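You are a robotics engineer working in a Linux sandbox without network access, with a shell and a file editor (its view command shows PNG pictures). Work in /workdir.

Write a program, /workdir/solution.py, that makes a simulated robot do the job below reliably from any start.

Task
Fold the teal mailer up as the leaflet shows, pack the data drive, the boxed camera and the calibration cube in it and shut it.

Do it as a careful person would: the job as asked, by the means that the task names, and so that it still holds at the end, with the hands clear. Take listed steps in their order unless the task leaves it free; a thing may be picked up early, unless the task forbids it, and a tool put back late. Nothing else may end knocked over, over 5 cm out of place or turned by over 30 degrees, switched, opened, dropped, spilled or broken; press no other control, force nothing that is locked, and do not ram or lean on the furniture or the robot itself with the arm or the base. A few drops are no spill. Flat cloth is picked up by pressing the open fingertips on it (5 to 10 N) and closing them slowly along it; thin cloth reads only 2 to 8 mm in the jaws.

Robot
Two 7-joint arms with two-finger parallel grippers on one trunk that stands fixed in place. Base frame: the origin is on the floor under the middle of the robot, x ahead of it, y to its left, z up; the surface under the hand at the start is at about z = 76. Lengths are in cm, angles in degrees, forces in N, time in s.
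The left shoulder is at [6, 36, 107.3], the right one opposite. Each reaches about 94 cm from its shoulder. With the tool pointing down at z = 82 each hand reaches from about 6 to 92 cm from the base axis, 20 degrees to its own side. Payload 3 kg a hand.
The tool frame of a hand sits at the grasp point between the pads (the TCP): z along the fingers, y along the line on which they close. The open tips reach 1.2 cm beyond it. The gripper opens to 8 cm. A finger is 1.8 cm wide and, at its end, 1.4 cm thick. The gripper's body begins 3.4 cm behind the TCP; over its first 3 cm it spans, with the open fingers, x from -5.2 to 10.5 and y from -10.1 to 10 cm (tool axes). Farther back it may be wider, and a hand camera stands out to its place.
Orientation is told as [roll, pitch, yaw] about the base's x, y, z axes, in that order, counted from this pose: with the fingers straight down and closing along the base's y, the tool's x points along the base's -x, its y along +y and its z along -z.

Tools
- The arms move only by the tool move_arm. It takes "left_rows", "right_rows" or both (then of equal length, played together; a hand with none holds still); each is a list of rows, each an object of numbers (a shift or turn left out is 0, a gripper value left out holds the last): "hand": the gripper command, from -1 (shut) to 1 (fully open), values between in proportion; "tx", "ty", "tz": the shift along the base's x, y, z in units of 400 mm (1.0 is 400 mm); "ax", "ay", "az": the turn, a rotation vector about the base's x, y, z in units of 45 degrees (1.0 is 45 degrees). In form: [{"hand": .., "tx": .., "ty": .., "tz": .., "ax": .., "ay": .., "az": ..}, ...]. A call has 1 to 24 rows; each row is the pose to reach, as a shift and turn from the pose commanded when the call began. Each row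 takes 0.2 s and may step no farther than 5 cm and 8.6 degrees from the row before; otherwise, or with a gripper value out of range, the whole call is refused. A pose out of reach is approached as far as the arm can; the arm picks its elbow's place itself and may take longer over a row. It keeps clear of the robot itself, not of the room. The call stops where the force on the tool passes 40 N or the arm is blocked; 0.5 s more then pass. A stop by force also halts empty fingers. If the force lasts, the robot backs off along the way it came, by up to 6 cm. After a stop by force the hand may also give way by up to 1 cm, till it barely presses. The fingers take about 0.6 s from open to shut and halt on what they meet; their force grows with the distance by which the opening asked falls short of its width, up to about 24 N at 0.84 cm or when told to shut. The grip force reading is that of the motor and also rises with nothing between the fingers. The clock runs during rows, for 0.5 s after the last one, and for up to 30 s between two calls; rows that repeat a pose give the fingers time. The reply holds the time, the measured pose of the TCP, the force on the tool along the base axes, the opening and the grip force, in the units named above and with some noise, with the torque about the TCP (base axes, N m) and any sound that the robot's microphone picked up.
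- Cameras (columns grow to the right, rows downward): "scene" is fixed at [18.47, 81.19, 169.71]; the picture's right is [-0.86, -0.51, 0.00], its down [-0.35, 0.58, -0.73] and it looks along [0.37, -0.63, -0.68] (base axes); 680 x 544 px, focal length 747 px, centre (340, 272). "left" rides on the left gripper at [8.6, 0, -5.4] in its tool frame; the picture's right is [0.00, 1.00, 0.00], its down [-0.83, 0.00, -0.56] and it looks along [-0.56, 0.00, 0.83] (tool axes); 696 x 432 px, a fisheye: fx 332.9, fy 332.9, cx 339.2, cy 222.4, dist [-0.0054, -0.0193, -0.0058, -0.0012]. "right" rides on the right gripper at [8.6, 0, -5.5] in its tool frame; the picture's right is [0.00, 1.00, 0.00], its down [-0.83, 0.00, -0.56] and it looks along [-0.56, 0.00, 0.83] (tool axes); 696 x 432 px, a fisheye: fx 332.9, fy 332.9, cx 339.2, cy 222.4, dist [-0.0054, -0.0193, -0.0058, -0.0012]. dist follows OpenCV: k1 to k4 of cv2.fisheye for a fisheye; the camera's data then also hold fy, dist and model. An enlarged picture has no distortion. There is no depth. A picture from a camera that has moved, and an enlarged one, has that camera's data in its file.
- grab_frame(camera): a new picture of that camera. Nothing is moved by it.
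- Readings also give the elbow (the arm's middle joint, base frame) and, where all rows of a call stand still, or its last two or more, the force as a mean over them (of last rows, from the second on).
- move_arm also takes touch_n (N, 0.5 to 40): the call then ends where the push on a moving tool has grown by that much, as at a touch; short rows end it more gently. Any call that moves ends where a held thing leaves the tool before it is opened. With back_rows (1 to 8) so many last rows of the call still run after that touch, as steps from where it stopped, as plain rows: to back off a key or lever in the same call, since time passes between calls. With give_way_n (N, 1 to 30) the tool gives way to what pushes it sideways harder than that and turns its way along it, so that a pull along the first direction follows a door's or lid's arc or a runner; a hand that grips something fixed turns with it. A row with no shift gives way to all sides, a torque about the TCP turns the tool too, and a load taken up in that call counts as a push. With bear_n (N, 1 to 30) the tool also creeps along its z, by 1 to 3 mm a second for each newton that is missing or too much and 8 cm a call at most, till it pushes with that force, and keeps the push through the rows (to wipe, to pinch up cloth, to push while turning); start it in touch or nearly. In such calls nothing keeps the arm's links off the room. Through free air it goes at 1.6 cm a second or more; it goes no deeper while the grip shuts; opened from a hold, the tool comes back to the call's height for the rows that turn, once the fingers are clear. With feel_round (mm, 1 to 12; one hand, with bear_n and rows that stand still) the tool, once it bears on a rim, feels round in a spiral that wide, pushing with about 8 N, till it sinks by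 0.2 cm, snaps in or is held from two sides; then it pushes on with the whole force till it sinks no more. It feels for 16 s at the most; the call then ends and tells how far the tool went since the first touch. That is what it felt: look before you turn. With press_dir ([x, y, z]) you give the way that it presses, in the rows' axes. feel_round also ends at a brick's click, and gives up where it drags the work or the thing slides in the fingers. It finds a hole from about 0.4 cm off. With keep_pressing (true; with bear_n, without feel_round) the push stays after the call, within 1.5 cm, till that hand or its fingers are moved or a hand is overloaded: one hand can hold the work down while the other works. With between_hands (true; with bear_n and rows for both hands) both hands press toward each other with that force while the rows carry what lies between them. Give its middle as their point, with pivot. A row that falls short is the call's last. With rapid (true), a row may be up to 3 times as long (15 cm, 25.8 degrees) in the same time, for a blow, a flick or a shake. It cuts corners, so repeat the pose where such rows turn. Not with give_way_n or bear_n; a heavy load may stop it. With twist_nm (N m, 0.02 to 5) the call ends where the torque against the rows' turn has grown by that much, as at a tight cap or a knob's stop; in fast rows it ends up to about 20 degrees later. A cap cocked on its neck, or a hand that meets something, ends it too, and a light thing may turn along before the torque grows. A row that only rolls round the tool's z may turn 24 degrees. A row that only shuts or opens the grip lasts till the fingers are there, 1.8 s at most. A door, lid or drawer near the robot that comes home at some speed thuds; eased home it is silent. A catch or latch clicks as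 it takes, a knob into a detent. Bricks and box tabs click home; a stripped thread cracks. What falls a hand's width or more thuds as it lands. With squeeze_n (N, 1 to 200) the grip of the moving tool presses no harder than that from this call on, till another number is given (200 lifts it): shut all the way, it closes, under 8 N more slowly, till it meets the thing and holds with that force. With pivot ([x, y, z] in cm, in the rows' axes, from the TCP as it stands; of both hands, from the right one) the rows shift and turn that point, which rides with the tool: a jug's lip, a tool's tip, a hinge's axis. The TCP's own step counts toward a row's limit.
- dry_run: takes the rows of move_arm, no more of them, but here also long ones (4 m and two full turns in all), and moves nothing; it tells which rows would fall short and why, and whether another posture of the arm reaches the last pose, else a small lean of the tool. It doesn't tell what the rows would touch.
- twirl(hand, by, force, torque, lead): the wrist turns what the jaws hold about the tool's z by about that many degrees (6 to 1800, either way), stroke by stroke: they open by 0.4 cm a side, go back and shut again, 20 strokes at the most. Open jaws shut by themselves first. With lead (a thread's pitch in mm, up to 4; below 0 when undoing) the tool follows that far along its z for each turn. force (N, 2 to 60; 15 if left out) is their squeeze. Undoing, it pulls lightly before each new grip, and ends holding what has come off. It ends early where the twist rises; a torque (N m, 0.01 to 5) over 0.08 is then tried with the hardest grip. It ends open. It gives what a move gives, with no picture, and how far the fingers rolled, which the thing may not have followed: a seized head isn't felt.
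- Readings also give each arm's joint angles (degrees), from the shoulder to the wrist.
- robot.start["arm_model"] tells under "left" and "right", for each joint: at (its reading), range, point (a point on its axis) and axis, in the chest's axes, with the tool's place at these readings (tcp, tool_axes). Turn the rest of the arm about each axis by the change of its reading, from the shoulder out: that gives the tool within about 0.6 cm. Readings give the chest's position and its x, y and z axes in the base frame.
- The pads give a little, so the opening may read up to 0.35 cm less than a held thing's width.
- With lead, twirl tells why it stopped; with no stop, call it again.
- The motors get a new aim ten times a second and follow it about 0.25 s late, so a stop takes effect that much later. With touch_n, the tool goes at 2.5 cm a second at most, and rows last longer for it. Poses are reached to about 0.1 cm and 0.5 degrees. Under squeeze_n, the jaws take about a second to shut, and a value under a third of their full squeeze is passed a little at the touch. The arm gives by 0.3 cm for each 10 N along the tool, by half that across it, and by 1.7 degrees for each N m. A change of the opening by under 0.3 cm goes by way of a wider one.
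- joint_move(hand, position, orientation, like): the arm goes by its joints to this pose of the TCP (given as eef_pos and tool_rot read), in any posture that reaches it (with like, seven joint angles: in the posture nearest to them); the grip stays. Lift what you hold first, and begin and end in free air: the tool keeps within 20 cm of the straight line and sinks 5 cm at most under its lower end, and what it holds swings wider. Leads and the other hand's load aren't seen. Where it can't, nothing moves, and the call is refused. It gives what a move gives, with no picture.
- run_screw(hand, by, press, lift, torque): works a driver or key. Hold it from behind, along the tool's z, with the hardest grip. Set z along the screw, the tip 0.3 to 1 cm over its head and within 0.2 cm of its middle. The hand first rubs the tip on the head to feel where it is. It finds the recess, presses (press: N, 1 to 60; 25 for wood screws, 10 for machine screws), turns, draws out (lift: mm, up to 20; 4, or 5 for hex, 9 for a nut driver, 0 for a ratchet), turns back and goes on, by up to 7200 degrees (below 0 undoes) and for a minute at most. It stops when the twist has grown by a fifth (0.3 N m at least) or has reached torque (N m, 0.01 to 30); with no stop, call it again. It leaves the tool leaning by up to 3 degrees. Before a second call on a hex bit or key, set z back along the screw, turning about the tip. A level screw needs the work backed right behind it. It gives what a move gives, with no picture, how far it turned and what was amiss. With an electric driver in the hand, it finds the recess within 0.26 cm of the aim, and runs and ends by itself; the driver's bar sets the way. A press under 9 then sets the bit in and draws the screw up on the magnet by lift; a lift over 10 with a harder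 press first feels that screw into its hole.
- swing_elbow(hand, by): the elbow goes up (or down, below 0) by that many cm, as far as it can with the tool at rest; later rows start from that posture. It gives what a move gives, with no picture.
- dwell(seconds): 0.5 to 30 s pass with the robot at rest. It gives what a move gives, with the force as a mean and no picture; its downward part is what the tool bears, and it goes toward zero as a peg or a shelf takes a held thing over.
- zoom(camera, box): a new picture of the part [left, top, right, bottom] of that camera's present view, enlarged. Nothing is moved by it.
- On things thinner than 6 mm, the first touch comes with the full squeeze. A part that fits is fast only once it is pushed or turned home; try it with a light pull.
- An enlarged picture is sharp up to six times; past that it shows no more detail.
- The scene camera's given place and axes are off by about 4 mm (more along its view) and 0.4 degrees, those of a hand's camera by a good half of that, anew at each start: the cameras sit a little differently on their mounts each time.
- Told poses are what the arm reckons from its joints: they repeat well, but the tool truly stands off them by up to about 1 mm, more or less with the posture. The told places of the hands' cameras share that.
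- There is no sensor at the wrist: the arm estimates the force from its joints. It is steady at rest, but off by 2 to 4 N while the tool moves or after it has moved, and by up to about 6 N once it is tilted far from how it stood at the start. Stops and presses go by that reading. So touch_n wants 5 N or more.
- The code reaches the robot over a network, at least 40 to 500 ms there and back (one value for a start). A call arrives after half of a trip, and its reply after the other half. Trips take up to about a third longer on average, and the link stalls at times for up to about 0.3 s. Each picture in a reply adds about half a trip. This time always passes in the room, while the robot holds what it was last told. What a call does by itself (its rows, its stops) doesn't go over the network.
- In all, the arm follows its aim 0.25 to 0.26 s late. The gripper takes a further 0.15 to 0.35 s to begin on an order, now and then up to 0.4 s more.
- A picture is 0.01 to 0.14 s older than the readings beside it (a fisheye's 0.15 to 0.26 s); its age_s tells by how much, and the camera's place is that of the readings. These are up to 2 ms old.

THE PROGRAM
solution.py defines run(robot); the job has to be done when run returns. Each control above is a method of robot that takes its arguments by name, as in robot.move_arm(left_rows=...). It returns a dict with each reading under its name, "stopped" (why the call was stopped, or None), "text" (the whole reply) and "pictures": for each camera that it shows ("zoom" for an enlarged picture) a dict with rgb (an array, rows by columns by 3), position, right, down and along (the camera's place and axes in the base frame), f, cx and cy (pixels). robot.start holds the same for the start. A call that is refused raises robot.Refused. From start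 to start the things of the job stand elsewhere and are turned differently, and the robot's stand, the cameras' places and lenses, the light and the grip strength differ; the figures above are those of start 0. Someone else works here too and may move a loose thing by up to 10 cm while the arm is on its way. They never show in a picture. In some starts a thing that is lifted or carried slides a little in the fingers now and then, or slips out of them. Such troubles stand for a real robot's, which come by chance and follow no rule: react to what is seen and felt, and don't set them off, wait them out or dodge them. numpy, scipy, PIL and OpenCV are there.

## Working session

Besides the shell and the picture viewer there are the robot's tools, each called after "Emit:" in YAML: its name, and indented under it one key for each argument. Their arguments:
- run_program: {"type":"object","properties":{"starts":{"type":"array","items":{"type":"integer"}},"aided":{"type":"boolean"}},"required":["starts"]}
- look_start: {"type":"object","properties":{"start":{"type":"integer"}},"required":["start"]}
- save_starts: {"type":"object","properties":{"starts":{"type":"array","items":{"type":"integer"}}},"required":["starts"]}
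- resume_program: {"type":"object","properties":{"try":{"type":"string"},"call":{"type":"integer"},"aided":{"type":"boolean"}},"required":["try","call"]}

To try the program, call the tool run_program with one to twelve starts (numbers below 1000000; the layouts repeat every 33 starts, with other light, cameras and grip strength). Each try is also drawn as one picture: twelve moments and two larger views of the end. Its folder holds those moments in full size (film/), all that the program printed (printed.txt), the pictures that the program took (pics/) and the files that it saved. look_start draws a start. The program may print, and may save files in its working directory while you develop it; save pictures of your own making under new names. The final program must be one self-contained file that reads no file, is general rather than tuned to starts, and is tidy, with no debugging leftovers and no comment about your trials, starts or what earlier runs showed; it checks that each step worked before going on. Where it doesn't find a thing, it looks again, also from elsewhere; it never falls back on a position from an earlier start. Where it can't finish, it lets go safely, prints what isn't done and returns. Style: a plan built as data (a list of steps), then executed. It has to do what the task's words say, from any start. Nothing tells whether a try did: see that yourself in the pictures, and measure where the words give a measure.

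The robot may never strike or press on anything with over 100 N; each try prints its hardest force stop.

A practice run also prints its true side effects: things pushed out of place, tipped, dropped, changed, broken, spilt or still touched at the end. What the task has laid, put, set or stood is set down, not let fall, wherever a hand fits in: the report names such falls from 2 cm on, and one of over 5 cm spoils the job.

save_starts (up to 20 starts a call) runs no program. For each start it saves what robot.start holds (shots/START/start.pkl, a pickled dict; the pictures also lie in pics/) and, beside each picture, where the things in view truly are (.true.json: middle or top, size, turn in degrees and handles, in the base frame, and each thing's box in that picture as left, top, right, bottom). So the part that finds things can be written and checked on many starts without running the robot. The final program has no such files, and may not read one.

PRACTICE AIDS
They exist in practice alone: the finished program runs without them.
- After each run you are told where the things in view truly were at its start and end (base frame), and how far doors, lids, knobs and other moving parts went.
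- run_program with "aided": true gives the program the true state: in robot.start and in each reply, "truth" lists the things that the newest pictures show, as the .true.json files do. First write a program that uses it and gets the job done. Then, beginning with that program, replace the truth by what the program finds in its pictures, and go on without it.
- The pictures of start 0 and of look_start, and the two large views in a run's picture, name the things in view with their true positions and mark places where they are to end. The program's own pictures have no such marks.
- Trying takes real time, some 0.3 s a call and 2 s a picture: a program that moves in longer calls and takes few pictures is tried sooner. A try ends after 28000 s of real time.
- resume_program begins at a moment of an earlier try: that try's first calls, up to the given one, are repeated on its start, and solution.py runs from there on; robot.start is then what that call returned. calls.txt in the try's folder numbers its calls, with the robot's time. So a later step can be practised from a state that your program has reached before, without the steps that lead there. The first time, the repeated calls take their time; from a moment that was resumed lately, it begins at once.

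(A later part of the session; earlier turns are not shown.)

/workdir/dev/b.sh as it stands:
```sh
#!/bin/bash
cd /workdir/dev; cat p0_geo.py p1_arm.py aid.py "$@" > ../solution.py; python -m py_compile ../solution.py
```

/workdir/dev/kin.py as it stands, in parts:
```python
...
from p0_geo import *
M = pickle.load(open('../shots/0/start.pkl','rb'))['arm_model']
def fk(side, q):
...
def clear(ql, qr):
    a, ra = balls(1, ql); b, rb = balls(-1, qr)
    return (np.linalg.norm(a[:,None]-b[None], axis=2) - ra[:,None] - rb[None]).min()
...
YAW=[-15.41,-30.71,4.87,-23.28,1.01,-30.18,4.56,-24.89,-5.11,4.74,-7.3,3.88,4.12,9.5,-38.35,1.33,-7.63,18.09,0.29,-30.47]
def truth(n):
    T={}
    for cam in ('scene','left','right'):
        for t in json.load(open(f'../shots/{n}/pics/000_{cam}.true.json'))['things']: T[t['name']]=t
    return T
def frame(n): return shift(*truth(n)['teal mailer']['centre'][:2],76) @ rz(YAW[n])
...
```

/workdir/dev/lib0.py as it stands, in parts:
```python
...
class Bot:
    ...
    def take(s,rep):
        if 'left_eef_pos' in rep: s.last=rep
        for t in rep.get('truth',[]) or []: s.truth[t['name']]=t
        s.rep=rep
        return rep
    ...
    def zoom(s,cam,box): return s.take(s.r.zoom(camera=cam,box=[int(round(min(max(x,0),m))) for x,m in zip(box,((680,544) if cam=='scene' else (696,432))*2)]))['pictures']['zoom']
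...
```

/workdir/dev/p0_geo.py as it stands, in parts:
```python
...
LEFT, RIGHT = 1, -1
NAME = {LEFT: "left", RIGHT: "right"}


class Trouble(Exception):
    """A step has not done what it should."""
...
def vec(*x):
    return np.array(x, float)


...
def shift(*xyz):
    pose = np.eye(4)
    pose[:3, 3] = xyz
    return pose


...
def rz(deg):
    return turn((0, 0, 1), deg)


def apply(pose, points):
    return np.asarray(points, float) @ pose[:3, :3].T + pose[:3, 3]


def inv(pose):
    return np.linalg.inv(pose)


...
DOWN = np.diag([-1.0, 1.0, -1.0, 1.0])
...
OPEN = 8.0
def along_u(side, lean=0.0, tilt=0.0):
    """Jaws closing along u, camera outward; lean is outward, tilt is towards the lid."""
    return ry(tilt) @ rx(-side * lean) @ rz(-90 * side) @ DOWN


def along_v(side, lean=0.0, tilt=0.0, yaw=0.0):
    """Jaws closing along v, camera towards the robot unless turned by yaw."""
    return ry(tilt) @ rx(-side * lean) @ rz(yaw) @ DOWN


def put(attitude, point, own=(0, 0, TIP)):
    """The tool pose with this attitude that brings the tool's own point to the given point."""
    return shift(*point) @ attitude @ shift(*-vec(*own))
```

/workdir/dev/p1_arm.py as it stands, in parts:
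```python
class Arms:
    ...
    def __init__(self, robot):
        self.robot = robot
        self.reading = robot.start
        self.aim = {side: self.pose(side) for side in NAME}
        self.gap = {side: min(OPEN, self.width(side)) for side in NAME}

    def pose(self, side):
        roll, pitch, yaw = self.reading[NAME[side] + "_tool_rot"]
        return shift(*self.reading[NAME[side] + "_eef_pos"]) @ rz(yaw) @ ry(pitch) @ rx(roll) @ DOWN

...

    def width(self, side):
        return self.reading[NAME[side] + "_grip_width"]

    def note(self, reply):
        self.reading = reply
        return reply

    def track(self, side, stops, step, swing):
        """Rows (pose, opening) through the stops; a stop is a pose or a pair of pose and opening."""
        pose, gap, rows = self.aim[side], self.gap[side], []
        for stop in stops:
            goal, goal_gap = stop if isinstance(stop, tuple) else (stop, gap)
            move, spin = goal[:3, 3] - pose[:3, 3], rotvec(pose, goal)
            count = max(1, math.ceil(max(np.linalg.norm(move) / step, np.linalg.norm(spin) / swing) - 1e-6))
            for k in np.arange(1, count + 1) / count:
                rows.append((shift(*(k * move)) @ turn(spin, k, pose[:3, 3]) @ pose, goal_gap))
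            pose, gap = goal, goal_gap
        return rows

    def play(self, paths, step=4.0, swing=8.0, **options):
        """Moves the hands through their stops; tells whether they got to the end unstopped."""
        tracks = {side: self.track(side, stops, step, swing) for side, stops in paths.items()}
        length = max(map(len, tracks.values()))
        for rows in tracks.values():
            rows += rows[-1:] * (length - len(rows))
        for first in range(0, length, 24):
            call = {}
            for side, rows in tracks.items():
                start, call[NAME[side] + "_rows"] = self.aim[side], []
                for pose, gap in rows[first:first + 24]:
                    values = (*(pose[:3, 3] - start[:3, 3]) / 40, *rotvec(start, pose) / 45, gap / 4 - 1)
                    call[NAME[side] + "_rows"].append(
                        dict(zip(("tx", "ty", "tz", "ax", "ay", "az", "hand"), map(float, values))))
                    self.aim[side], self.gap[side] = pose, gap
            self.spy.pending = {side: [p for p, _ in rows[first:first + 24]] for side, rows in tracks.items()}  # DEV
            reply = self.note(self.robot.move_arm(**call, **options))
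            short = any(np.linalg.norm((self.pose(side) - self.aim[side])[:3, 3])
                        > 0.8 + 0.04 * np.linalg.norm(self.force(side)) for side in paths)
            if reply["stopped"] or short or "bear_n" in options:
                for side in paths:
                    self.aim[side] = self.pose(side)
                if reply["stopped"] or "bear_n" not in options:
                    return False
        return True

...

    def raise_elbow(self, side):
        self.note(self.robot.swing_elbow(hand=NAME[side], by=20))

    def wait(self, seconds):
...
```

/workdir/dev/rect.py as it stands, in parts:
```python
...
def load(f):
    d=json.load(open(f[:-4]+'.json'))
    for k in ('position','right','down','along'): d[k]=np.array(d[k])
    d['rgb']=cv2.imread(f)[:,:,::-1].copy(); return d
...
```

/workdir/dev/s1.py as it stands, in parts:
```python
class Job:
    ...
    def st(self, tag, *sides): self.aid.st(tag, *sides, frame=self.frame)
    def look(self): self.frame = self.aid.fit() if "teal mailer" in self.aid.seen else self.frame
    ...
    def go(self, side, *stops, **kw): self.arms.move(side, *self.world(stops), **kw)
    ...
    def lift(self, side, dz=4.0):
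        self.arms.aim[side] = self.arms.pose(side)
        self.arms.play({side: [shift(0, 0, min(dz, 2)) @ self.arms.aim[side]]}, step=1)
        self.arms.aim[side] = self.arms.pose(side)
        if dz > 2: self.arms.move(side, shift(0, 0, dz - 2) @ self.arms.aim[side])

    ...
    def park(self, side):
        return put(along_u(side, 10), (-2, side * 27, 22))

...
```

```bash
cd /workdir; cat runs/045_start0/printed.txt | cut -c1-200 | head -22
```

```text
#3 r98 R[-0.99 -1.12 21.14] F[ 2. -0.  1.] g8.0 e-20 | F=78 B=92 Lid=8 | d-0.00,-0.00,-0.0
#7 restored | F=78 B=89 | d-0.01,-0.01,-0.1
#12 grip R[-5.72 -7.26  4.48] F[-1.  1.  1.] g0.3 e-18 | F=88 B=86 | d0.10,-0.11,-0.4
edge  [-0.5 -1.0 0.04] [-0.3 -0.7 0.07] [-0.1 -0.2 0.06] [0.1 -0.6 0.06] [0.3 1.1 0.07] [0.5 3.6 0.05]
#23 a20 L[-0.95 21.52  5.49] F[ 1.  1. -2.] g0.0 e48 R[-5.73 -7.43  4.48] F[-0. -3.  1.] g0.3 e-18 | F=89 B=84 Lo=9 Lt=11 Li=11 | d0.03,-0.23,-0.2
#24 last L[-0.96 18.48  9.92] F[ 1.  3. -1.] g0.0 e47 R[-5.75 -7.36  4.49] F[-1. -2.  2.] g0.3 e-18 | F=89 B?84 Lo=32 Lt=16 Li=14 | d0.05,-0.20,-0.2
#25 rel L[-1.   22.37  9.94] F[-0. -1. -2.] g0.0 e48 | F=88 B=84 Lo=8 | d0.07,-0.12,-0.3
#26 low L[-1.11 22.79  1.39] F[ 2.  1. -2.] g0.0 e49 | F=88 B=84 Lo=8 | d0.04,-0.20,-0.2
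#27 o62 L[-1.05 16.51 10.73] F[ 0.  1. -1.] g0.0 e46 | F=88 B?84 Lo=48 Lt=14 Li=11 | d0.07,-0.18,-0.3
#28 open L[-1.09 16.47 10.75] F[1. 0. 0.] g5.2 e46 | F=88 B?84 Lo=54 Lt=25 Li=16 | d0.07,-0.16,-0.3
#29 up L[-1.09 13.43 11.43] F[ 2. -1. -2.] g5.2 e45 | F=88 B?84 Lo=78 Lt=19 Li=10 | d0.07,-0.14,-0.3
#30 over L[-1.07  7.25  7.33] F[ 1.  1. -1.] g5.2 e42 | F=88 B=83 Lo=90 Lt=80 Li=12 | d0.08,-0.14,-0.2
#31 d45 L[-1.1   7.48  4.24] F[ 2. -1.  1.] g4.2 e44 | F=88 B=86 Lo=88 Lt=97 Li=38 | d0.03,-0.11,-0.2
#32 d70 L[-1.09  8.33  3.89] F[-1. -3. -1.] g2.3 e44 | F=88 B=86 Lo=90 Lt=98 Li=60 | d0.02,-0.04,-0.2
#33 d90 L[-1.11  8.78  4.22] F[ 0. -8. -1.] g1.7 e45 | F=88 B=86 Lo=89 Lt=84 Li=82 | d0.07,0.09,-0.2
#34 shut L[-1.11  8.79  4.22] F[ 0. -8. -2.] g1.7 e45 | F=88 B=86 Lo=89 Lt=84 Li=83 | d0.07,0.09,-0.2
#35 seat L[-1.04  8.84  4.12] F[ 3. -2. -2.] g1.6 e45 | F=88 B=86 Lo=89 Lt=79 Li=89 | d0.10,0.09,-0.0
#38 rel L[-1.08  8.96  9.05] F[ 1.  0. -3.] g3.0 e45 | F=88 B?86 Lo=90 Lt=69 Li=109 | d0.06,0.06,-0.3
#40 top L[0.46 8.87 7.55] F[ 0. -1.  1.] g0.0 e46 | F=88 B=86 Lo=90 Lt=70 Li=109 | d0.02,0.06,-0.2
#42 rel L[ 0.48  9.04 12.47] F[ 1.  0. -3.] g0.0 e46 | F=88 B?86 Lo=90 Lt=70 Li=109 | d0.06,0.06,-0.3
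#46 done | F?88 B?86 Lo=90 Lt=70 Li=109 | d0.05,0.06,-0.2
#48 grip L[-5.82  7.27  4.4 ] F[ 1. -2. -2.] g0.3 e55 | F=88 B=86 Lo=88 Lt=65 Li=97 | d-0.06,0.20,0.2
```

```bash
cd /workdir/dev; cat > t3.py <<'E'
def snap(j, side, P, name, half=45):
    pic = j.arms.robot.grab_frame(camera=NAME[side])['pictures'][NAME[side]]
    d = apply(j.frame, P) - pic['position']; q = vec(d @ pic['right'], d @ pic['down'], d @ pic['along'])
    r = math.hypot(q[0], q[1]); th = math.atan2(r, q[2]); x, y = pic['cx'] + pic['f'] * th * q[0] / r, pic['cy'] + pic['f'] * th * q[1] / r
    x = min(max(x, 2 * half), 695 - 2 * half); y = min(max(y, half), 431 - half)
    z = j.arms.robot.zoom(camera=NAME[side], box=[int(x - 2 * half), int(y - half), int(x + 2 * half), int(y + half)])['pictures']['zoom']
    cv2.imwrite(name + '.png', z['rgb'][:, :, ::-1])
def run(robot):
    j = Job(robot); j.frame = shift(55.3, 7.1, 76) @ rz(-1)
    try:
        j.go(LEFT, (put(along_u(LEFT, 0), (-6, 10, 16)), OPEN), put(along_u(LEFT, 10), (-5.5, -2, 9))); j.st('view'); j.look()
        snap(j, LEFT, (0, -8.6, 1), 'a')
        j.go(LEFT, put(along_u(LEFT, 10), (-5.5, 12, 14)))
        s = RIGHT
        j.go(s, (put(along_v(s), (-1, s * 16, 12)), 0.0), put(along_v(s), (0, s * 9.0, 7)))
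        for w in (6.3, 6.1, 5.9, 5.7, 5.5, 5.3):
            j.go(s, *[put(along_v(s), (0, s * 9.0, w))] * 3); j.st(f'w{w}', s)
        j.lift(s, 6); j.go(s, j.park(s)); j.st('rel')
        j.go(LEFT, put(along_u(LEFT, 10), (-5.5, -2, 9))); j.st('view')
        snap(j, LEFT, (0, -8.6, 1), 'b')
        print(j.arms.reading['text'][-400:])
    except (Trouble, robot.Refused) as e: print('TROUBLE', str(e)[-250:]); j.st('end', LEFT, RIGHT)
E
./b.sh s1.py t3.py; tail -1 ../runs/043_start0/calls.txt
```

```text
170 391.9 s move_arm
```

Emit:
resume_program:
  try: "043_start0"
  call: 170
  aided: true

```text
start 0: the program ran to its end; ended at 418 s after 17 calls; force stops 0; side effects: none; picture: runs/046_start0/film.png
truly, at the start (base frame, cm): teal mailer middle [54.8, 1.2, 76.1], turned -105.0 degrees; data drive middle [54.7, -36.3, 77.3], turned -25.0 degrees; teal mailer inside top [55.1, 1.1, 76.3], turned -105.0 degrees; boxed camera middle [57.4, -29.3, 77.7], turned -18.0 degrees; calibration cube middle [52.2, -42.8, 77.8], turned -9.0 degrees; teal mailer left outer wall middle [58.0, 13.0, 76.1], turned to -0.0 degrees (shut 90.0, open 0.0); teal mailer left back ear middle [65.9, 10.0, 76.1], turned to 0.0 degrees (shut 90.0, open 0.0); teal mailer left wall top middle [58.9, 16.1, 76.1], turned to 0.0 degrees (shut 90.0, open 0.0); teal mailer left inner wall middle [59.7, 19.2, 76.1], turned to 0.0 degrees (shut 90.0, open 0.0); teal mailer left front ear middle [49.7, 14.5, 76.1], turned to -0.0 degrees (shut 90.0, open 0.0); teal mailer back wall middle [63.0, -1.1, 76.1], turned to -0.0 degrees (shut 90.0, open 0.0); teal mailer left lid wing middle [73.9, 6.6, 76.1], turned to 0.0 degrees (shut 90.0, open 0.0); teal mailer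 front wall middle [46.5, 3.5, 76.1], turned to 0.0 degrees (shut 90.0, open 0.0); teal mailer lid middle [71.1, -3.3, 76.1], turned to -0.0 degrees (shut 90.0, open 0.0); post tray middle [54.7, -36.3, 76.6], turned -21.0 degrees; teal mailer right back ear middle [59.8, -12.1, 76.1], turned to 0.0 degrees (shut 90.0, open 0.0)
truly, at the end (base frame, cm): teal mailer middle [55.4, 7.1, 76.1], turned -92.0 degrees; data drive middle [54.7, -36.3, 77.3], turned -25.0 degrees; teal mailer inside top [55.8, 7.1, 76.3], turned -92.0 degrees; boxed camera middle [57.4, -29.3, 77.7], turned -18.0 degrees; calibration cube middle [52.2, -42.8, 77.8], turned -9.0 degrees; teal mailer front wall middle [49.4, 7.2, 79.0], turned to 83.7 degrees (shut 90.0, open 0.0); teal mailer right wall top middle [55.1, -1.9, 82.0], turned to 80.1 degrees (shut 90.0, open 0.0); teal mailer right front ear middle [51.6, -1.8, 79.2], turned to 89.4 degrees (shut 90.0, open 0.0); teal mailer right inner wall middle [55.1, -1.6, 79.2], turned to 99.1 degrees (shut 90.0, open 0.0); teal mailer right outer wall middle [55.1, -2.3, 79.1], turned to 89.5 degrees (shut 90.0, open 0.0); teal mailer lid middle [62.2, 6.9, 87.4], turned to 1.1 degrees (shut 90.0, open 0.0); teal mailer left front ear middle [52.1, 16.2, 79.2], turned to 89.4 degrees (shut 90.0, open 0.0); teal mailer right back ear middle [58.6, -2.0, 79.2], turned to 89.4 degrees (shut 90.0, open 0.0); teal mailer back wall middle [61.3, 6.9, 79.0], turned to 83.4 degrees (shut 90.0, open 0.0); teal mailer right lid wing middle [61.9, -3.4, 87.5], turned to 1.0 degrees (shut 90.0, open 0.0); teal mailer left back ear middle [59.1, 16.0, 79.2], turned to 88.1 degrees (shut 90.0, open 0.0)
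truly, parts that move: teal mailer left outer wall turns from 90 (shut) to 0 (open) degrees: -0 at the start, -0.1 to 9.1 on the way, 9.1 at the end; teal mailer left back ear turns from 90 (shut) to 0 (open) degrees: 0 at the start, 0 to 88.3 on the way, 88.1 at the end; teal mailer left wall top turns from 90 (shut) to 0 (open) degrees: 0 at the start, -0.5 to 12.6 on the way, 3.2 at the end; teal mailer left inner wall turns from 90 (shut) to 0 (open) degrees: 0 at the start, -1.5 to 12 on the way, -1.4 at the end; teal mailer left front ear turns from 90 (shut) to 0 (open) degrees: -0 at the start, -0 to 93.5 on the way, 89.4 at the end; teal mailer back wall turns from 90 (shut) to 0 (open) degrees: -0 at the start, -0 to 92.4 on the way, 83.4 at the end; teal mailer left lid wing turns from 90 (shut) to 0 (open) degrees: 0 at the start, 0 to 0.1 on the way, 0.1 at the end; teal mailer front wall turns from 90 (shut) to 0 (open) degrees: 0 at the start, 0 to 88.8 on the way, 83.7 at the end
#1 view | F=88 B=83 Lo?9 Lt?3 Ro=90 Rt=73 Ri=106 | d0.05,0.04,-0.5
#4 w6.3 R[-0.05 -8.98  7.5 ] F[-1. -1.  1.] g0.0 e-18 | F=88 B=83 Lo?9 Lt?3 Ro=90 Rt=73 Ri=106 | d0.00,0.00,-0.0
#5 w6.1 R[-0.04 -8.98  7.47] F[-1. -1.  3.] g0.0 e-18 | F=86 B=83 Lo?9 Lt?3 Ro=90 Rt=73 Ri=106 | d0.00,0.00,-0.0
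#6 w5.9 R[-0.03 -8.97  7.43] F[-2. -2.  7.] g0.0 e-18 | F=84 B=83 Lo?9 Lt?3 Ro=90 Rt=77 Ri=102 | d0.00,0.00,-0.0
  SND 7 heard: click, click
#7 w5.7 R[-0.02 -8.93  7.39] F[-3. -2.  9.] g0.0 e-18 | F=84 B=83 Lo?9 Lt?3 Ro=90 Rt=80 Ri=99 | d0.00,0.00,-0.0
#8 w5.5 R[-0.02 -8.92  7.38] F[-3. -1. 13.] g0.0 e-18 | F=84 B=83 Lo?9 Lt?3 Ro=90 Rt=80 Ri=99 | d0.00,0.00,-0.0
#9 w5.3 R[-0.01 -8.92  7.37] F[-4. -2. 17.] g0.0 e-18 | F=84 B=83 Lo?9 Lt?3 Ro=90 Rt=80 Ri=99 | d0.00,0.00,-0.0
#12 rel | F=84 B=83 Lo=9 Lt=3 Ro?90 Rt?80 Ri?99 | d0.00,-0.08,0.0
#13 view | F=84 B=83 Lo?9 Lt?3 Ro=90 Rt=80 Ri=99 | d0.00,-0.10,-0.0
ht_contact_force: [-1.0, -0.2, 1.2]
right_wrist_torque: [-0.21, -0.23, -0.02]
right_grip_width: 0.0
right_grip_force: 18.1
right_joint angles: [46.1, -5.2, -29.2, 137.6, 9.6, 44.1, -78.5]
right_elbow: [11.9, -35.7, 139.4]
left joints allow a turn about the tool's z of: [190.0, -160.0]
chest position: [-0.01, 0.02, 107.3]
chest axes: [[1.0, -0.0001, 0.0], [0.0001, 1.0, -0.0002], [0.0, 0.0002, 1.0]]
```

```bash
cd /workdir/runs/046_start0; python -c "
from PIL import Image
a,b=Image.open('a.png'),Image.open('b.png'); print(a.size)
m=Image.new('RGB',(a.width,a.height*2)); m.paste(a,(0,0)); m.paste(b,(0,a.height)); m.save('/tmp/a.png')"
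```

```text
(696, 696)
```

View /tmp/a.png

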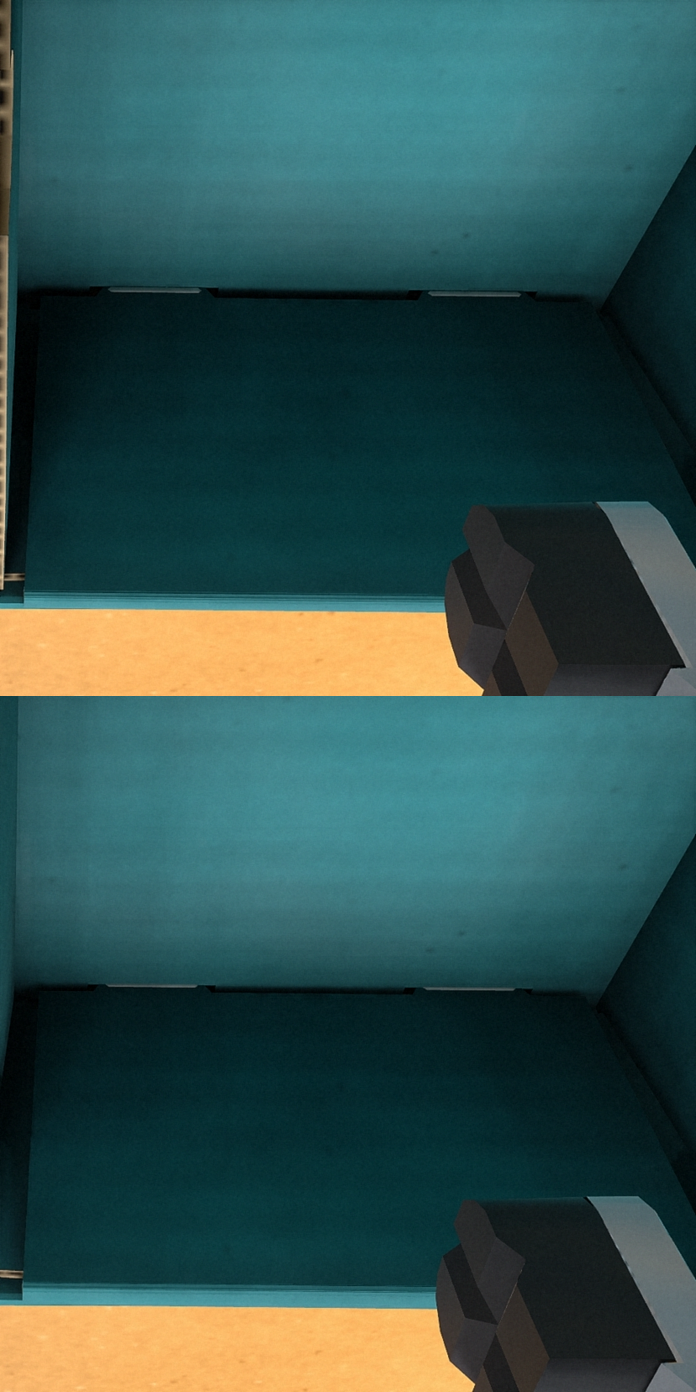

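```bash
cd /workdir/dev; cat > emu.py <<'E'
from kin import *
from scipy.spatial.transform import Rotation as Ro
AX = {s: np.array(M[NAME[s]]['axis']) for s in NAME}; PT = {s: np.array(M[NAME[s]]['point']) for s in NAME}; AT = {s: np.array(M[NAME[s]]['at']) for s in NAME}
EE = {}
for s in NAME:
    E = np.eye(4); E[:3,:3] = np.array(M[NAME[s]]['tool_axes']).T; E[:3,3] = M[NAME[s]]['tcp']; EE[s] = E
LO, HI = np.array(M['left']['range']).T
def fast(s, q):
    R = np.eye(3); t = vec(0,0,107.3); P = np.zeros((7,3)); A = np.zeros((7,3))
    for i in range(7):
        a = AX[s][i]; P[i] = R @ PT[s][i] + t; A[i] = R @ a
        R = R @ cv2.Rodrigues(a / np.linalg.norm(a) * math.radians(q[i] - AT[s][i]))[0]; t = P[i] - R @ PT[s][i]
    T = np.eye(4); T[:3,:3] = R; T[:3,3] = t
    return T @ EE[s], P, A
def follow(s, q, pose, pull=0.0, ref=None, its=3):
    q = np.array(q, float)
    for _ in range(its):
        T, P, A = fast(s, q)
        J = np.vstack([np.cross(A, T[:3,3] - P).T / 100, A.T])
        e = np.r_[(pose - T)[:3,3] / 100, cv2.Rodrigues(pose[:3,:3] @ T[:3,:3].T)[0].ravel()]
        Ji = J.T @ np.linalg.inv(J @ J.T + 1e-4 * np.eye(6)); dq = Ji @ e
        if pull: dq += (np.eye(7) - np.linalg.pinv(J) @ J) @ np.radians(ref - q) * pull / its
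        q = np.clip(q + np.degrees(dq), LO, HI)
    return q
if __name__ == '__main__':
    np.set_printoptions(precision=0, suppress=True, linewidth=150)
    for pull, refk in ((0, 0), (0.01, 'mid'), (0.03, 'mid'), (0.01, 'home'), (0.03, 'home'), (0.1,'home')):
        errs = []
        for run in ('042', '045'):
            L = pickle.load(open(f'../runs/{run}_start0/log.pkl', 'rb'))
            for a, b in zip(L, L[1:]):
                if not b[0]: continue
                for s, rows in b[0].items():
                    q = a[1][s][0]; ref = (LO + HI) / 2 if refk == 'mid' else AT[s]
                    if np.linalg.norm((fast(s, b[1][s][0])[0] - rows[-1])[:3,3]) > 1.2: continue
                    for p in rows: q = follow(s, q, p, pull, ref)
                    errs.append(np.abs(q - b[1][s][0]).max())
                    if pull == 0 and errs[-1] > 12: print(run, b[3], s, len(rows), a[1][s][0], '->', b[1][s][0], 'emu', q)
        print(pull, refk, np.mean(errs).round(2), np.percentile(errs, [50, 90, 100]))
E
python emu.py
```

```text
0 0 1.12 [ 1.  2. 11.]
0.01 mid 2.15 [ 1.  4. 44.]
0.03 mid 4.63 [ 3. 10. 53.]
0.01 home 2.42 [ 2.  5. 44.]
0.03 home 5.5 [ 4. 11. 49.]
0.1 home 14.55 [11. 31. 79.]
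```

```bash
cd /workdir/dev; cat > k1.py <<'E'
from emu import *
np.set_printoptions(precision=0,suppress=True,linewidth=150)
ql=vec(66.1, 38.4, -25.8, 128.2, 58.1, -4.4, -11.2); qr=vec(12.1, 31.5, 13.1, 127.6, 3.1, 18.2, -70.0)
print('blocked',clear(ql,qr)); T,P,A=fast(1,ql); print(P, T[:3,3]); print(fast(-1,qr)[1])
L=pickle.load(open('../runs/042_start0/log.pkl','rb'))
for i,l in enumerate(L):
    c=clear(l[1][1][0],l[1][-1][0])
    if c<16: print(i,l[3],round(c,1),l[1][1][0],l[1][-1][0],l[1][1][1],l[1][-1][1])
print(M['left']['axis'], M['left']['point'], M['left']['at'])
E
python k1.py
```

```text
blocked 8.003213134289556
[[  6.  36. 107.]
 [  6.  36. 107.]
 [ 14.  18. 132.]
 [ 20.  14. 127.]
 [ 39.   7.  94.]
 [ 39.   7.  94.]
 [ 52.   9.  89.]] [56.  9. 80.]
[[  6. -36. 107.]
 [  6. -36. 107.]
 [ 22. -33. 134.]
 [ 28. -29. 130.]
 [ 47. -17.  98.]
 [ 47. -17.  98.]
 [ 55. -13.  87.]]
5 up 13.3 [ 38.  28.  -6. 132.  71.   2. -68.] [ 12.  32.  13. 128.   3.  18. -70.] [ 24.  23. 131.] [ 28. -29. 130.]
6 e60 9.2 [ 69.  37. -32. 130.  59.   5. -14.] [ 12.  32.  13. 128.   3.  18. -70.] [ 19.  15. 128.] [ 28. -29. 130.]
7 e110 8.0 [ 68.  39. -31. 126.  47.   5.  -2.] [ 12.  32.  13. 128.   3.  18. -70.] [ 19.  14. 127.] [ 28. -29. 130.]
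8 e160 7.9 [ 68.  39. -31. 126.  47.   5.  -2.] [ 12.  32.  13. 128.   3.  18. -70.] [ 20.  14. 127.] [ 28. -29. 130.]
9 e160 10.4 [ 64.  35. -27. 131.  49.   1.  -6.] [ 12.  32.  13. 128.   3.  18. -70.] [ 20.  16. 129.] [ 28. -29. 130.]
10 e160 13.0 [ 82.  26. -47. 137.  39.   9.   2.] [ 12.  32.  13. 128.   3.  18. -70.] [ 15.  18. 133.] [ 28. -29. 130.]
17 e110 14.9 [ 64.  33. -37. 131.  75.  35. -36.] [ 12.  32.  13. 128.   3.  18. -70.] [ 21.  18. 130.] [ 28. -29. 130.]
18 e160 14.9 [ 64.  33. -37. 131.  75.  35. -36.] [ 12.  32.  13. 128.   3.  18. -70.] [ 21.  18. 130.] [ 28. -29. 130.]
34 e60 14.7 [ 140.  -39. -136.  132.  -46.   25.  -52.] [ 80.  47. -38. 114.  37.  16.  21.] [ 28.  48. 128.] [ 16. -10. 124.]
35 e110 11.6 [ 140.  -39. -136.  132.  -46.   25.  -52.] [ 79.  51. -38. 107.  35.  19.  24.] [ 28.  47. 128.] [ 17.  -9. 122.]
36 e160 11.6 [ 140.  -39. -136.  132.  -46.   25.  -52.] [ 79.  51. -38. 107.  36.  19.  24.] [ 28.  47. 128.] [ 17.  -9. 122.]
37 e160 14.6 [ 140.  -39. -136.  132.  -46.   25.  -52.] [ 80.  46. -37. 115.  36.  16.  22.] [ 28.  47. 128.] [ 16. -10. 124.]
38 e160 15.2 [ 140.  -39. -136.  132.  -46.   25.  -52.] [ 88.  39. -47. 119.  32.  22.  24.] [ 28.  48. 128.] [ 13. -12. 128.]
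[[0.0, 0.0, -1.0], [0.3207, 0.9472, 0.0], [-0.2321, 0.0786, -0.9695], [0.4023, 0.9153, -0.0221], [-0.7488, 0.3428, 0.5673], [0.4166, 0.9091, 0.0006], [0.0, -0.0006, 1.0]] [[6.0, 36.0, 0.0], [6.0, 36.0, 0.0], [13.34, 33.52, 30.64], [20.64, 30.26, 28.62], [53.74, 15.35, 13.63], [53.74, 15.35, 13.63], [61.74, 11.69, 2.93]] [18.7, 14.19, 5.18, 110.44, -1.58, 55.45, 24.61]
```

```bash
cd /workdir/dev; python - <<'E'
s=open('p1_arm.py').read()
head='''

class Linkage:
    """The joints of one arm, to foresee the postures that a path takes it through."""

    SEEDS = [(*upper, wrist) for wrist in (-130, -20, 80) for upper in (
        (45, 25, -25, 120, 35, 40), (20, 20, 0, 120, 0, 45), (-5, 30, 30, 120, -20, 45),
        (-25, 45, 55, 120, -45, 45), (-40, 70, 75, 115, -70, 60))]

    def __init__(self, model, chest):
        self.chest = vec(*chest)
        self.axes = np.array([a / np.linalg.norm(a) for a in np.array(model["axis"])])
        self.points, self.at = np.array(model["point"]), np.array(model["at"])
        self.low, self.high = np.array(model["range"]).T
        self.tool = shift(*model["tcp"])
        self.tool[:3, :3] = np.transpose(model["tool_axes"])

    def forward(self, joints):
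        """The tool's pose, a point on each joint and each joint's axis."""
        pose, points, axes = shift(*self.chest), [], []
        for axis, point, angle in zip(self.axes, self.points, np.radians(joints - self.at)):
            points.append(pose[:3, :3] @ point + pose[:3, 3])
            axes.append(pose[:3, :3] @ axis)
            pose[:3, :3] = pose[:3, :3] @ cv2.Rodrigues(axis * angle)[0]
            pose[:3, 3] = points[-1] - pose[:3, :3] @ point
        return pose @ self.tool, np.array(points), np.array(axes)

    def follow(self, joints, goal, rounds=2):
        """The joints after the least motion that takes the tool to a goal near by."""
        for _ in range(rounds):
            pose, points, axes = self.forward(joints)
            rates = np.vstack([np.cross(axes, pose[:3, 3] - points).T / 100, axes.T])
            miss = np.r_[(goal - pose)[:3, 3] / 100, cv2.Rodrigues(goal[:3, :3] @ pose[:3, :3].T)[0].ravel()]
            change = np.degrees(rates.T @ np.linalg.solve(rates @ rates.T + 1e-4 * np.eye(6), miss))
            joints = np.clip(joints + change * min(1, 20 / (abs(change).max() + 1e-9)), self.low, self.high)
        return joints

    def balls(self, joints):
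        """Centres and radii of balls that fill the arm from the elbow on."""
        pose, points, _ = self.forward(joints)
        chain = [points[3], points[4], apply(pose, (0, 0, -22)), apply(pose, (0, 0, -13))]
        centres = np.vstack([np.linspace(a, b, n, endpoint=False) for a, b, n in zip(chain, chain[1:], (8, 2, 2))]
                            + [apply(pose, [(0, 0, -13), (0, -8, -7), (0, 0, -7), (0, 8, -7), (9, 0, -6)])])
        return centres, np.r_[[7.0] * 8, 6.0, 6.0, 5.5, 5.0, 4.5, 2.5, 2.5, 2.5, 2.0]

    def strain(self, joints, goal, other):
        """How near a posture is to each of the arm's limits: 0 is easy, 1 is at the limit."""
        pose, points, _ = self.forward(joints)
        centres, radii = self.balls(joints)
        apart = np.linalg.norm(centres[:, None] - other[0], axis=2) - radii[:, None] - other[1]
        return np.maximum(0, vec(
            np.linalg.norm((goal - pose)[:3, 3]) * 4,
            1 - min((joints - self.low).min(), (self.high - joints).min()) / 20,
            1 - joints[5] / 25,
            1 - apart[:13].min() / 12,
            1 - (np.hypot(*points[3][:2]) - 20) / 15,
            1 - (centres[:12, 2] - radii[:12] - TABLE).min() / 6))

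    def best_start(self, path, other, now):
        """The posture at the path's first pose from which the arm follows the path most easily."""
        trials = []
        for seed in [now] + self.SEEDS:
            start = self.follow(vec(*seed), path[0], 16)
            if any(abs(start - known).max() < 8 for _, known in trials):
                continue
            joints, worst = start, 0
            for pose in path:
                joints = self.follow(joints, pose)
                worst = np.maximum(worst, self.strain(joints, pose, other))
                if worst.max() > 3:
                    break
            trials.append(((worst ** 2).sum() + 0.001 * abs(start - now).max(), start))
        return min(trials, key=lambda trial: trial[0])
'''
s=head+s
s=s.replace("""        self.gap = {side: min(OPEN, self.width(side)) for side in NAME}
""","""        self.gap = {side: min(OPEN, self.width(side)) for side in NAME}
        self.links = {side: Linkage(MODEL[NAME[side]], robot.start["chest position"]) for side in NAME}
""")
s=s.replace("""    def width(self, side):""","""    def joints(self, side):
        return vec(*self.reading[NAME[side] + "_joint angles"])

    def heard(self, sound):
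        return sum(line.count(sound) for line in self.reading["text"].splitlines() if line.startswith("heard"))

    def width(self, side):""")
s=s.replace("""    def track(self, side, stops, step, swing):
        \"\"\"Rows (pose, opening) through the stops; a stop is a pose or a pair of pose and opening.\"\"\"
        pose, gap, rows = self.aim[side], self.gap[side], []""","""    @staticmethod
    def track(pose, gap, stops, step, swing):
        \"\"\"Rows (pose, opening) through the stops; a stop is a pose or a pair of pose and opening.\"\"\"
        rows = []""").replace("self.track(side, stops, step, swing) for","self.track(self.aim[side], self.gap[side], stops, step, swing) for")
s=s.replace("""    def raise_elbow(self, side):
        self.note(self.robot.swing_elbow(hand=NAME[side], by=20))
""","""    def prepare(self, side, start, stops):
        \"\"\"Goes through free air to the start, in the posture that suits the stops to come.\"\"\"
        path = [start] + [pose for pose, _ in self.track(start, 0, stops, 6, 12)]
        cost, joints = self.links[side].best_start(path, self.links[-side].balls(self.joints(-side)), self.joints(side))
        angles = Rotation.from_matrix((start @ inv(DOWN))[:3, :3]).as_euler("xyz", degrees=True)
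        self.spy.plan = (cost, joints)  # DEV
        self.note(self.robot.joint_move(hand=NAME[side], position=start[:3, 3].tolist(),
                                        orientation=angles.tolist(), like=joints.tolist()))
        self.aim[side] = self.pose(side)
        if self.reading["stopped"]:
            raise Trouble(self.reading["stopped"])
""")
open('p1_arm.py','w').write(s)
s=open('p0_geo.py').read()
s=s.replace('''NAME = {LEFT: "left", RIGHT: "right"}
''','''NAME = {LEFT: "left", RIGHT: "right"}
TABLE = 76.0
''')
open('p0_geo.py','w').write(s)
import pickle
M=pickle.load(open('../shots/0/start.pkl','rb'))
print([k for k in M]); 
open('model.py','w').write('\nMODEL = '+repr(M['arm_model'])+'\n')
M2=pickle.load(open('../shots/7/start.pkl','rb')); print(M2['arm_model']['left']['range'], M2['chest position'], M2['left_eef_pos'], M2['right_eef_pos'])
E
sed -i 's/cat p0_geo.py p1_arm.py/cat p0_geo.py model.py p1_arm.py/' b.sh
python - <<'E'
import sys; sys.path.insert(0,'/workdir/dev')
import os; os.chdir('/workdir/dev')
from kin import *
np.set_printoptions(precision=1,suppress=True,linewidth=200)
for n in range(20):
    T=truth(n); F=frame(n); o=f"{n:2d} box {F[:2,3]} {YAW[n]:5.1f} tray"
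    t=T.get('post tray')
    if t is None: print(o,'none'); continue
    G=shift(*t['centre'])@rz(t['yaw']); o+=f" {G[:2,3]} {t['yaw']:4.0f} |"
    for k in ('data drive','boxed camera','calibration cube'):
        if k in T: o+=f" {k[0]}{apply(inv(G),T[k]['centre'])[:2]} {T[k]['yaw']-t['yaw']:3.0f}"
    print(o)
print({k:T[k].get('size') for k in T if 'mailer' not in k})
E
```

```text
['stopped', 'text', 'time', 'left_eef_pos', 'left_tool_rot', 'left_contact_force', 'left_wrist_torque', 'left_grip_width', 'left_grip_force', 'left_joint angles', 'left_elbow', 'right_eef_pos', 'right_tool_rot', 'right_contact_force', 'right_wrist_torque', 'right_grip_width', 'right_grip_force', 'right_joint angles', 'right_elbow', 'chest position', 'chest axes', 'pictures', 'arm_model']
[[-164.0, 164.0], [-99.0, 99.0], [-164.0, 164.0], [6.0, 174.0], [-164.0, 164.0], [-33.0, 179.0], [-209.0, 119.0]] [-0.0, -0.01, 107.31] [61.17, 25.05, 106.32] [49.94, -28.09, 109.76]
 0 box [54.8  1.2] -15.4 tray [ 54.7 -36.3]  -21 | d[0. 0.]  -4 b[0.  7.5]   3 c[-0. -7.]  12
 1 box [46.5 27.2] -30.7 tray [ 60.1 -10.7]   -6 | d[0. 0.]  -4 b[-0.1  7.5]   3 c[ 0. -7.]  12
 2 box [60.1 10.6]   4.9 tray [ 62.5 -24.7] -124 | d[-0.  0.]  -4 b[0.  7.5]   3 c[ 0. -7.]  12
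 3 box [58.6 30.5] -23.3 tray [ 60.8 -16.6]  -25 | d[0. 0.]  -4 b[0.  7.5]   3 c[ 0.1 -7. ]  12
 4 box [55.7 29.5]   1.0 tray [ 57.7 -11.4] -136 | d[0. 0.]  -4 b[0.  7.5]   3 c[-0.  -6.9]  12
 5 box [54.7 12.2] -30.2 tray [ 58.  -28.7]  -23 | d[ 0. -0.]  -4 b[-0.   7.5]   3 c[-0.1 -7. ]  12
 6 box [43.4 12.4]   4.6 tray [ 53.1 -28.2]  101 | d[0. 0.]  -4 b[-0.1  7.6]   3 c[-0.  -6.9]  12
 7 box [61.5 12.8] -24.9 tray [ 63.5 -24.6] -154 | d[0. 0.]  -4 b[0.  7.6]   3 c[-0.1 -7. ]  12
 8 box [53.8 16. ]  -5.1 tray [ 58.9 -22.1]  104 | d[-0.  0.]  -4 b[0.  7.5]   3 c[ 0.1 -7. ]  12
 9 box [63.6 14.8]   4.7 tray none
10 box [57.   9.9]  -7.3 tray [ 63.7 -25.3] -156 | d[0. 0.]  -4 b[0.1 7.5]   3 c[ 0. -7.]  12
11 box [58.1 19.7]   3.9 tray none
12 box [66.5 30.2]   4.1 tray [76.9 -2.7]   89 | d[ 0. -0.]  -4 b[-0.1  7.5]   3 c[ 0. -7.]  12
13 box [59.3 14.9]   9.5 tray none
14 box [59.  15.1] -38.4 tray none
15 box [48.9 12. ]   1.3 tray [ 53.2 -29.2]   49 | d[0. 0.]  -4 b[0.1 7.5]   3 c[-0.1 -6.9]  12
16 box [59.6  7.4]  -7.6 tray [ 61.7 -27.6]   89 | d[0. 0.]  -4 b[0.1 7.5]   3 c[-0.1 -7. ]  12
17 box [59.3  4.9]  18.1 tray [ 61.3 -29.9]  110 | d[0. 0.]  -4 b[-0.1  7.6]   3 c[ 0.  -6.9]  12
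18 box [56.1 12. ]   0.3 tray [ 63.6 -21.1]   78 | d[-0.  0.]  -4 b[-0.1  7.6]   3 c[-0.1 -7. ]  12
19 box [51.5  9.3] -30.5 tray [ 53.1 -32. ]   26 | d[0. 0.]  -4 b[-0.   7.5]   3 c[ 0. -7.]  12
{'data drive': [8.0, 4.5, 1.8], 'boxed camera': [10.0, 3.6, 2.6], 'calibration cube': [2.8, 2.8, 2.8], 'post tray': [15.0, 24.0, 1.2]}
```

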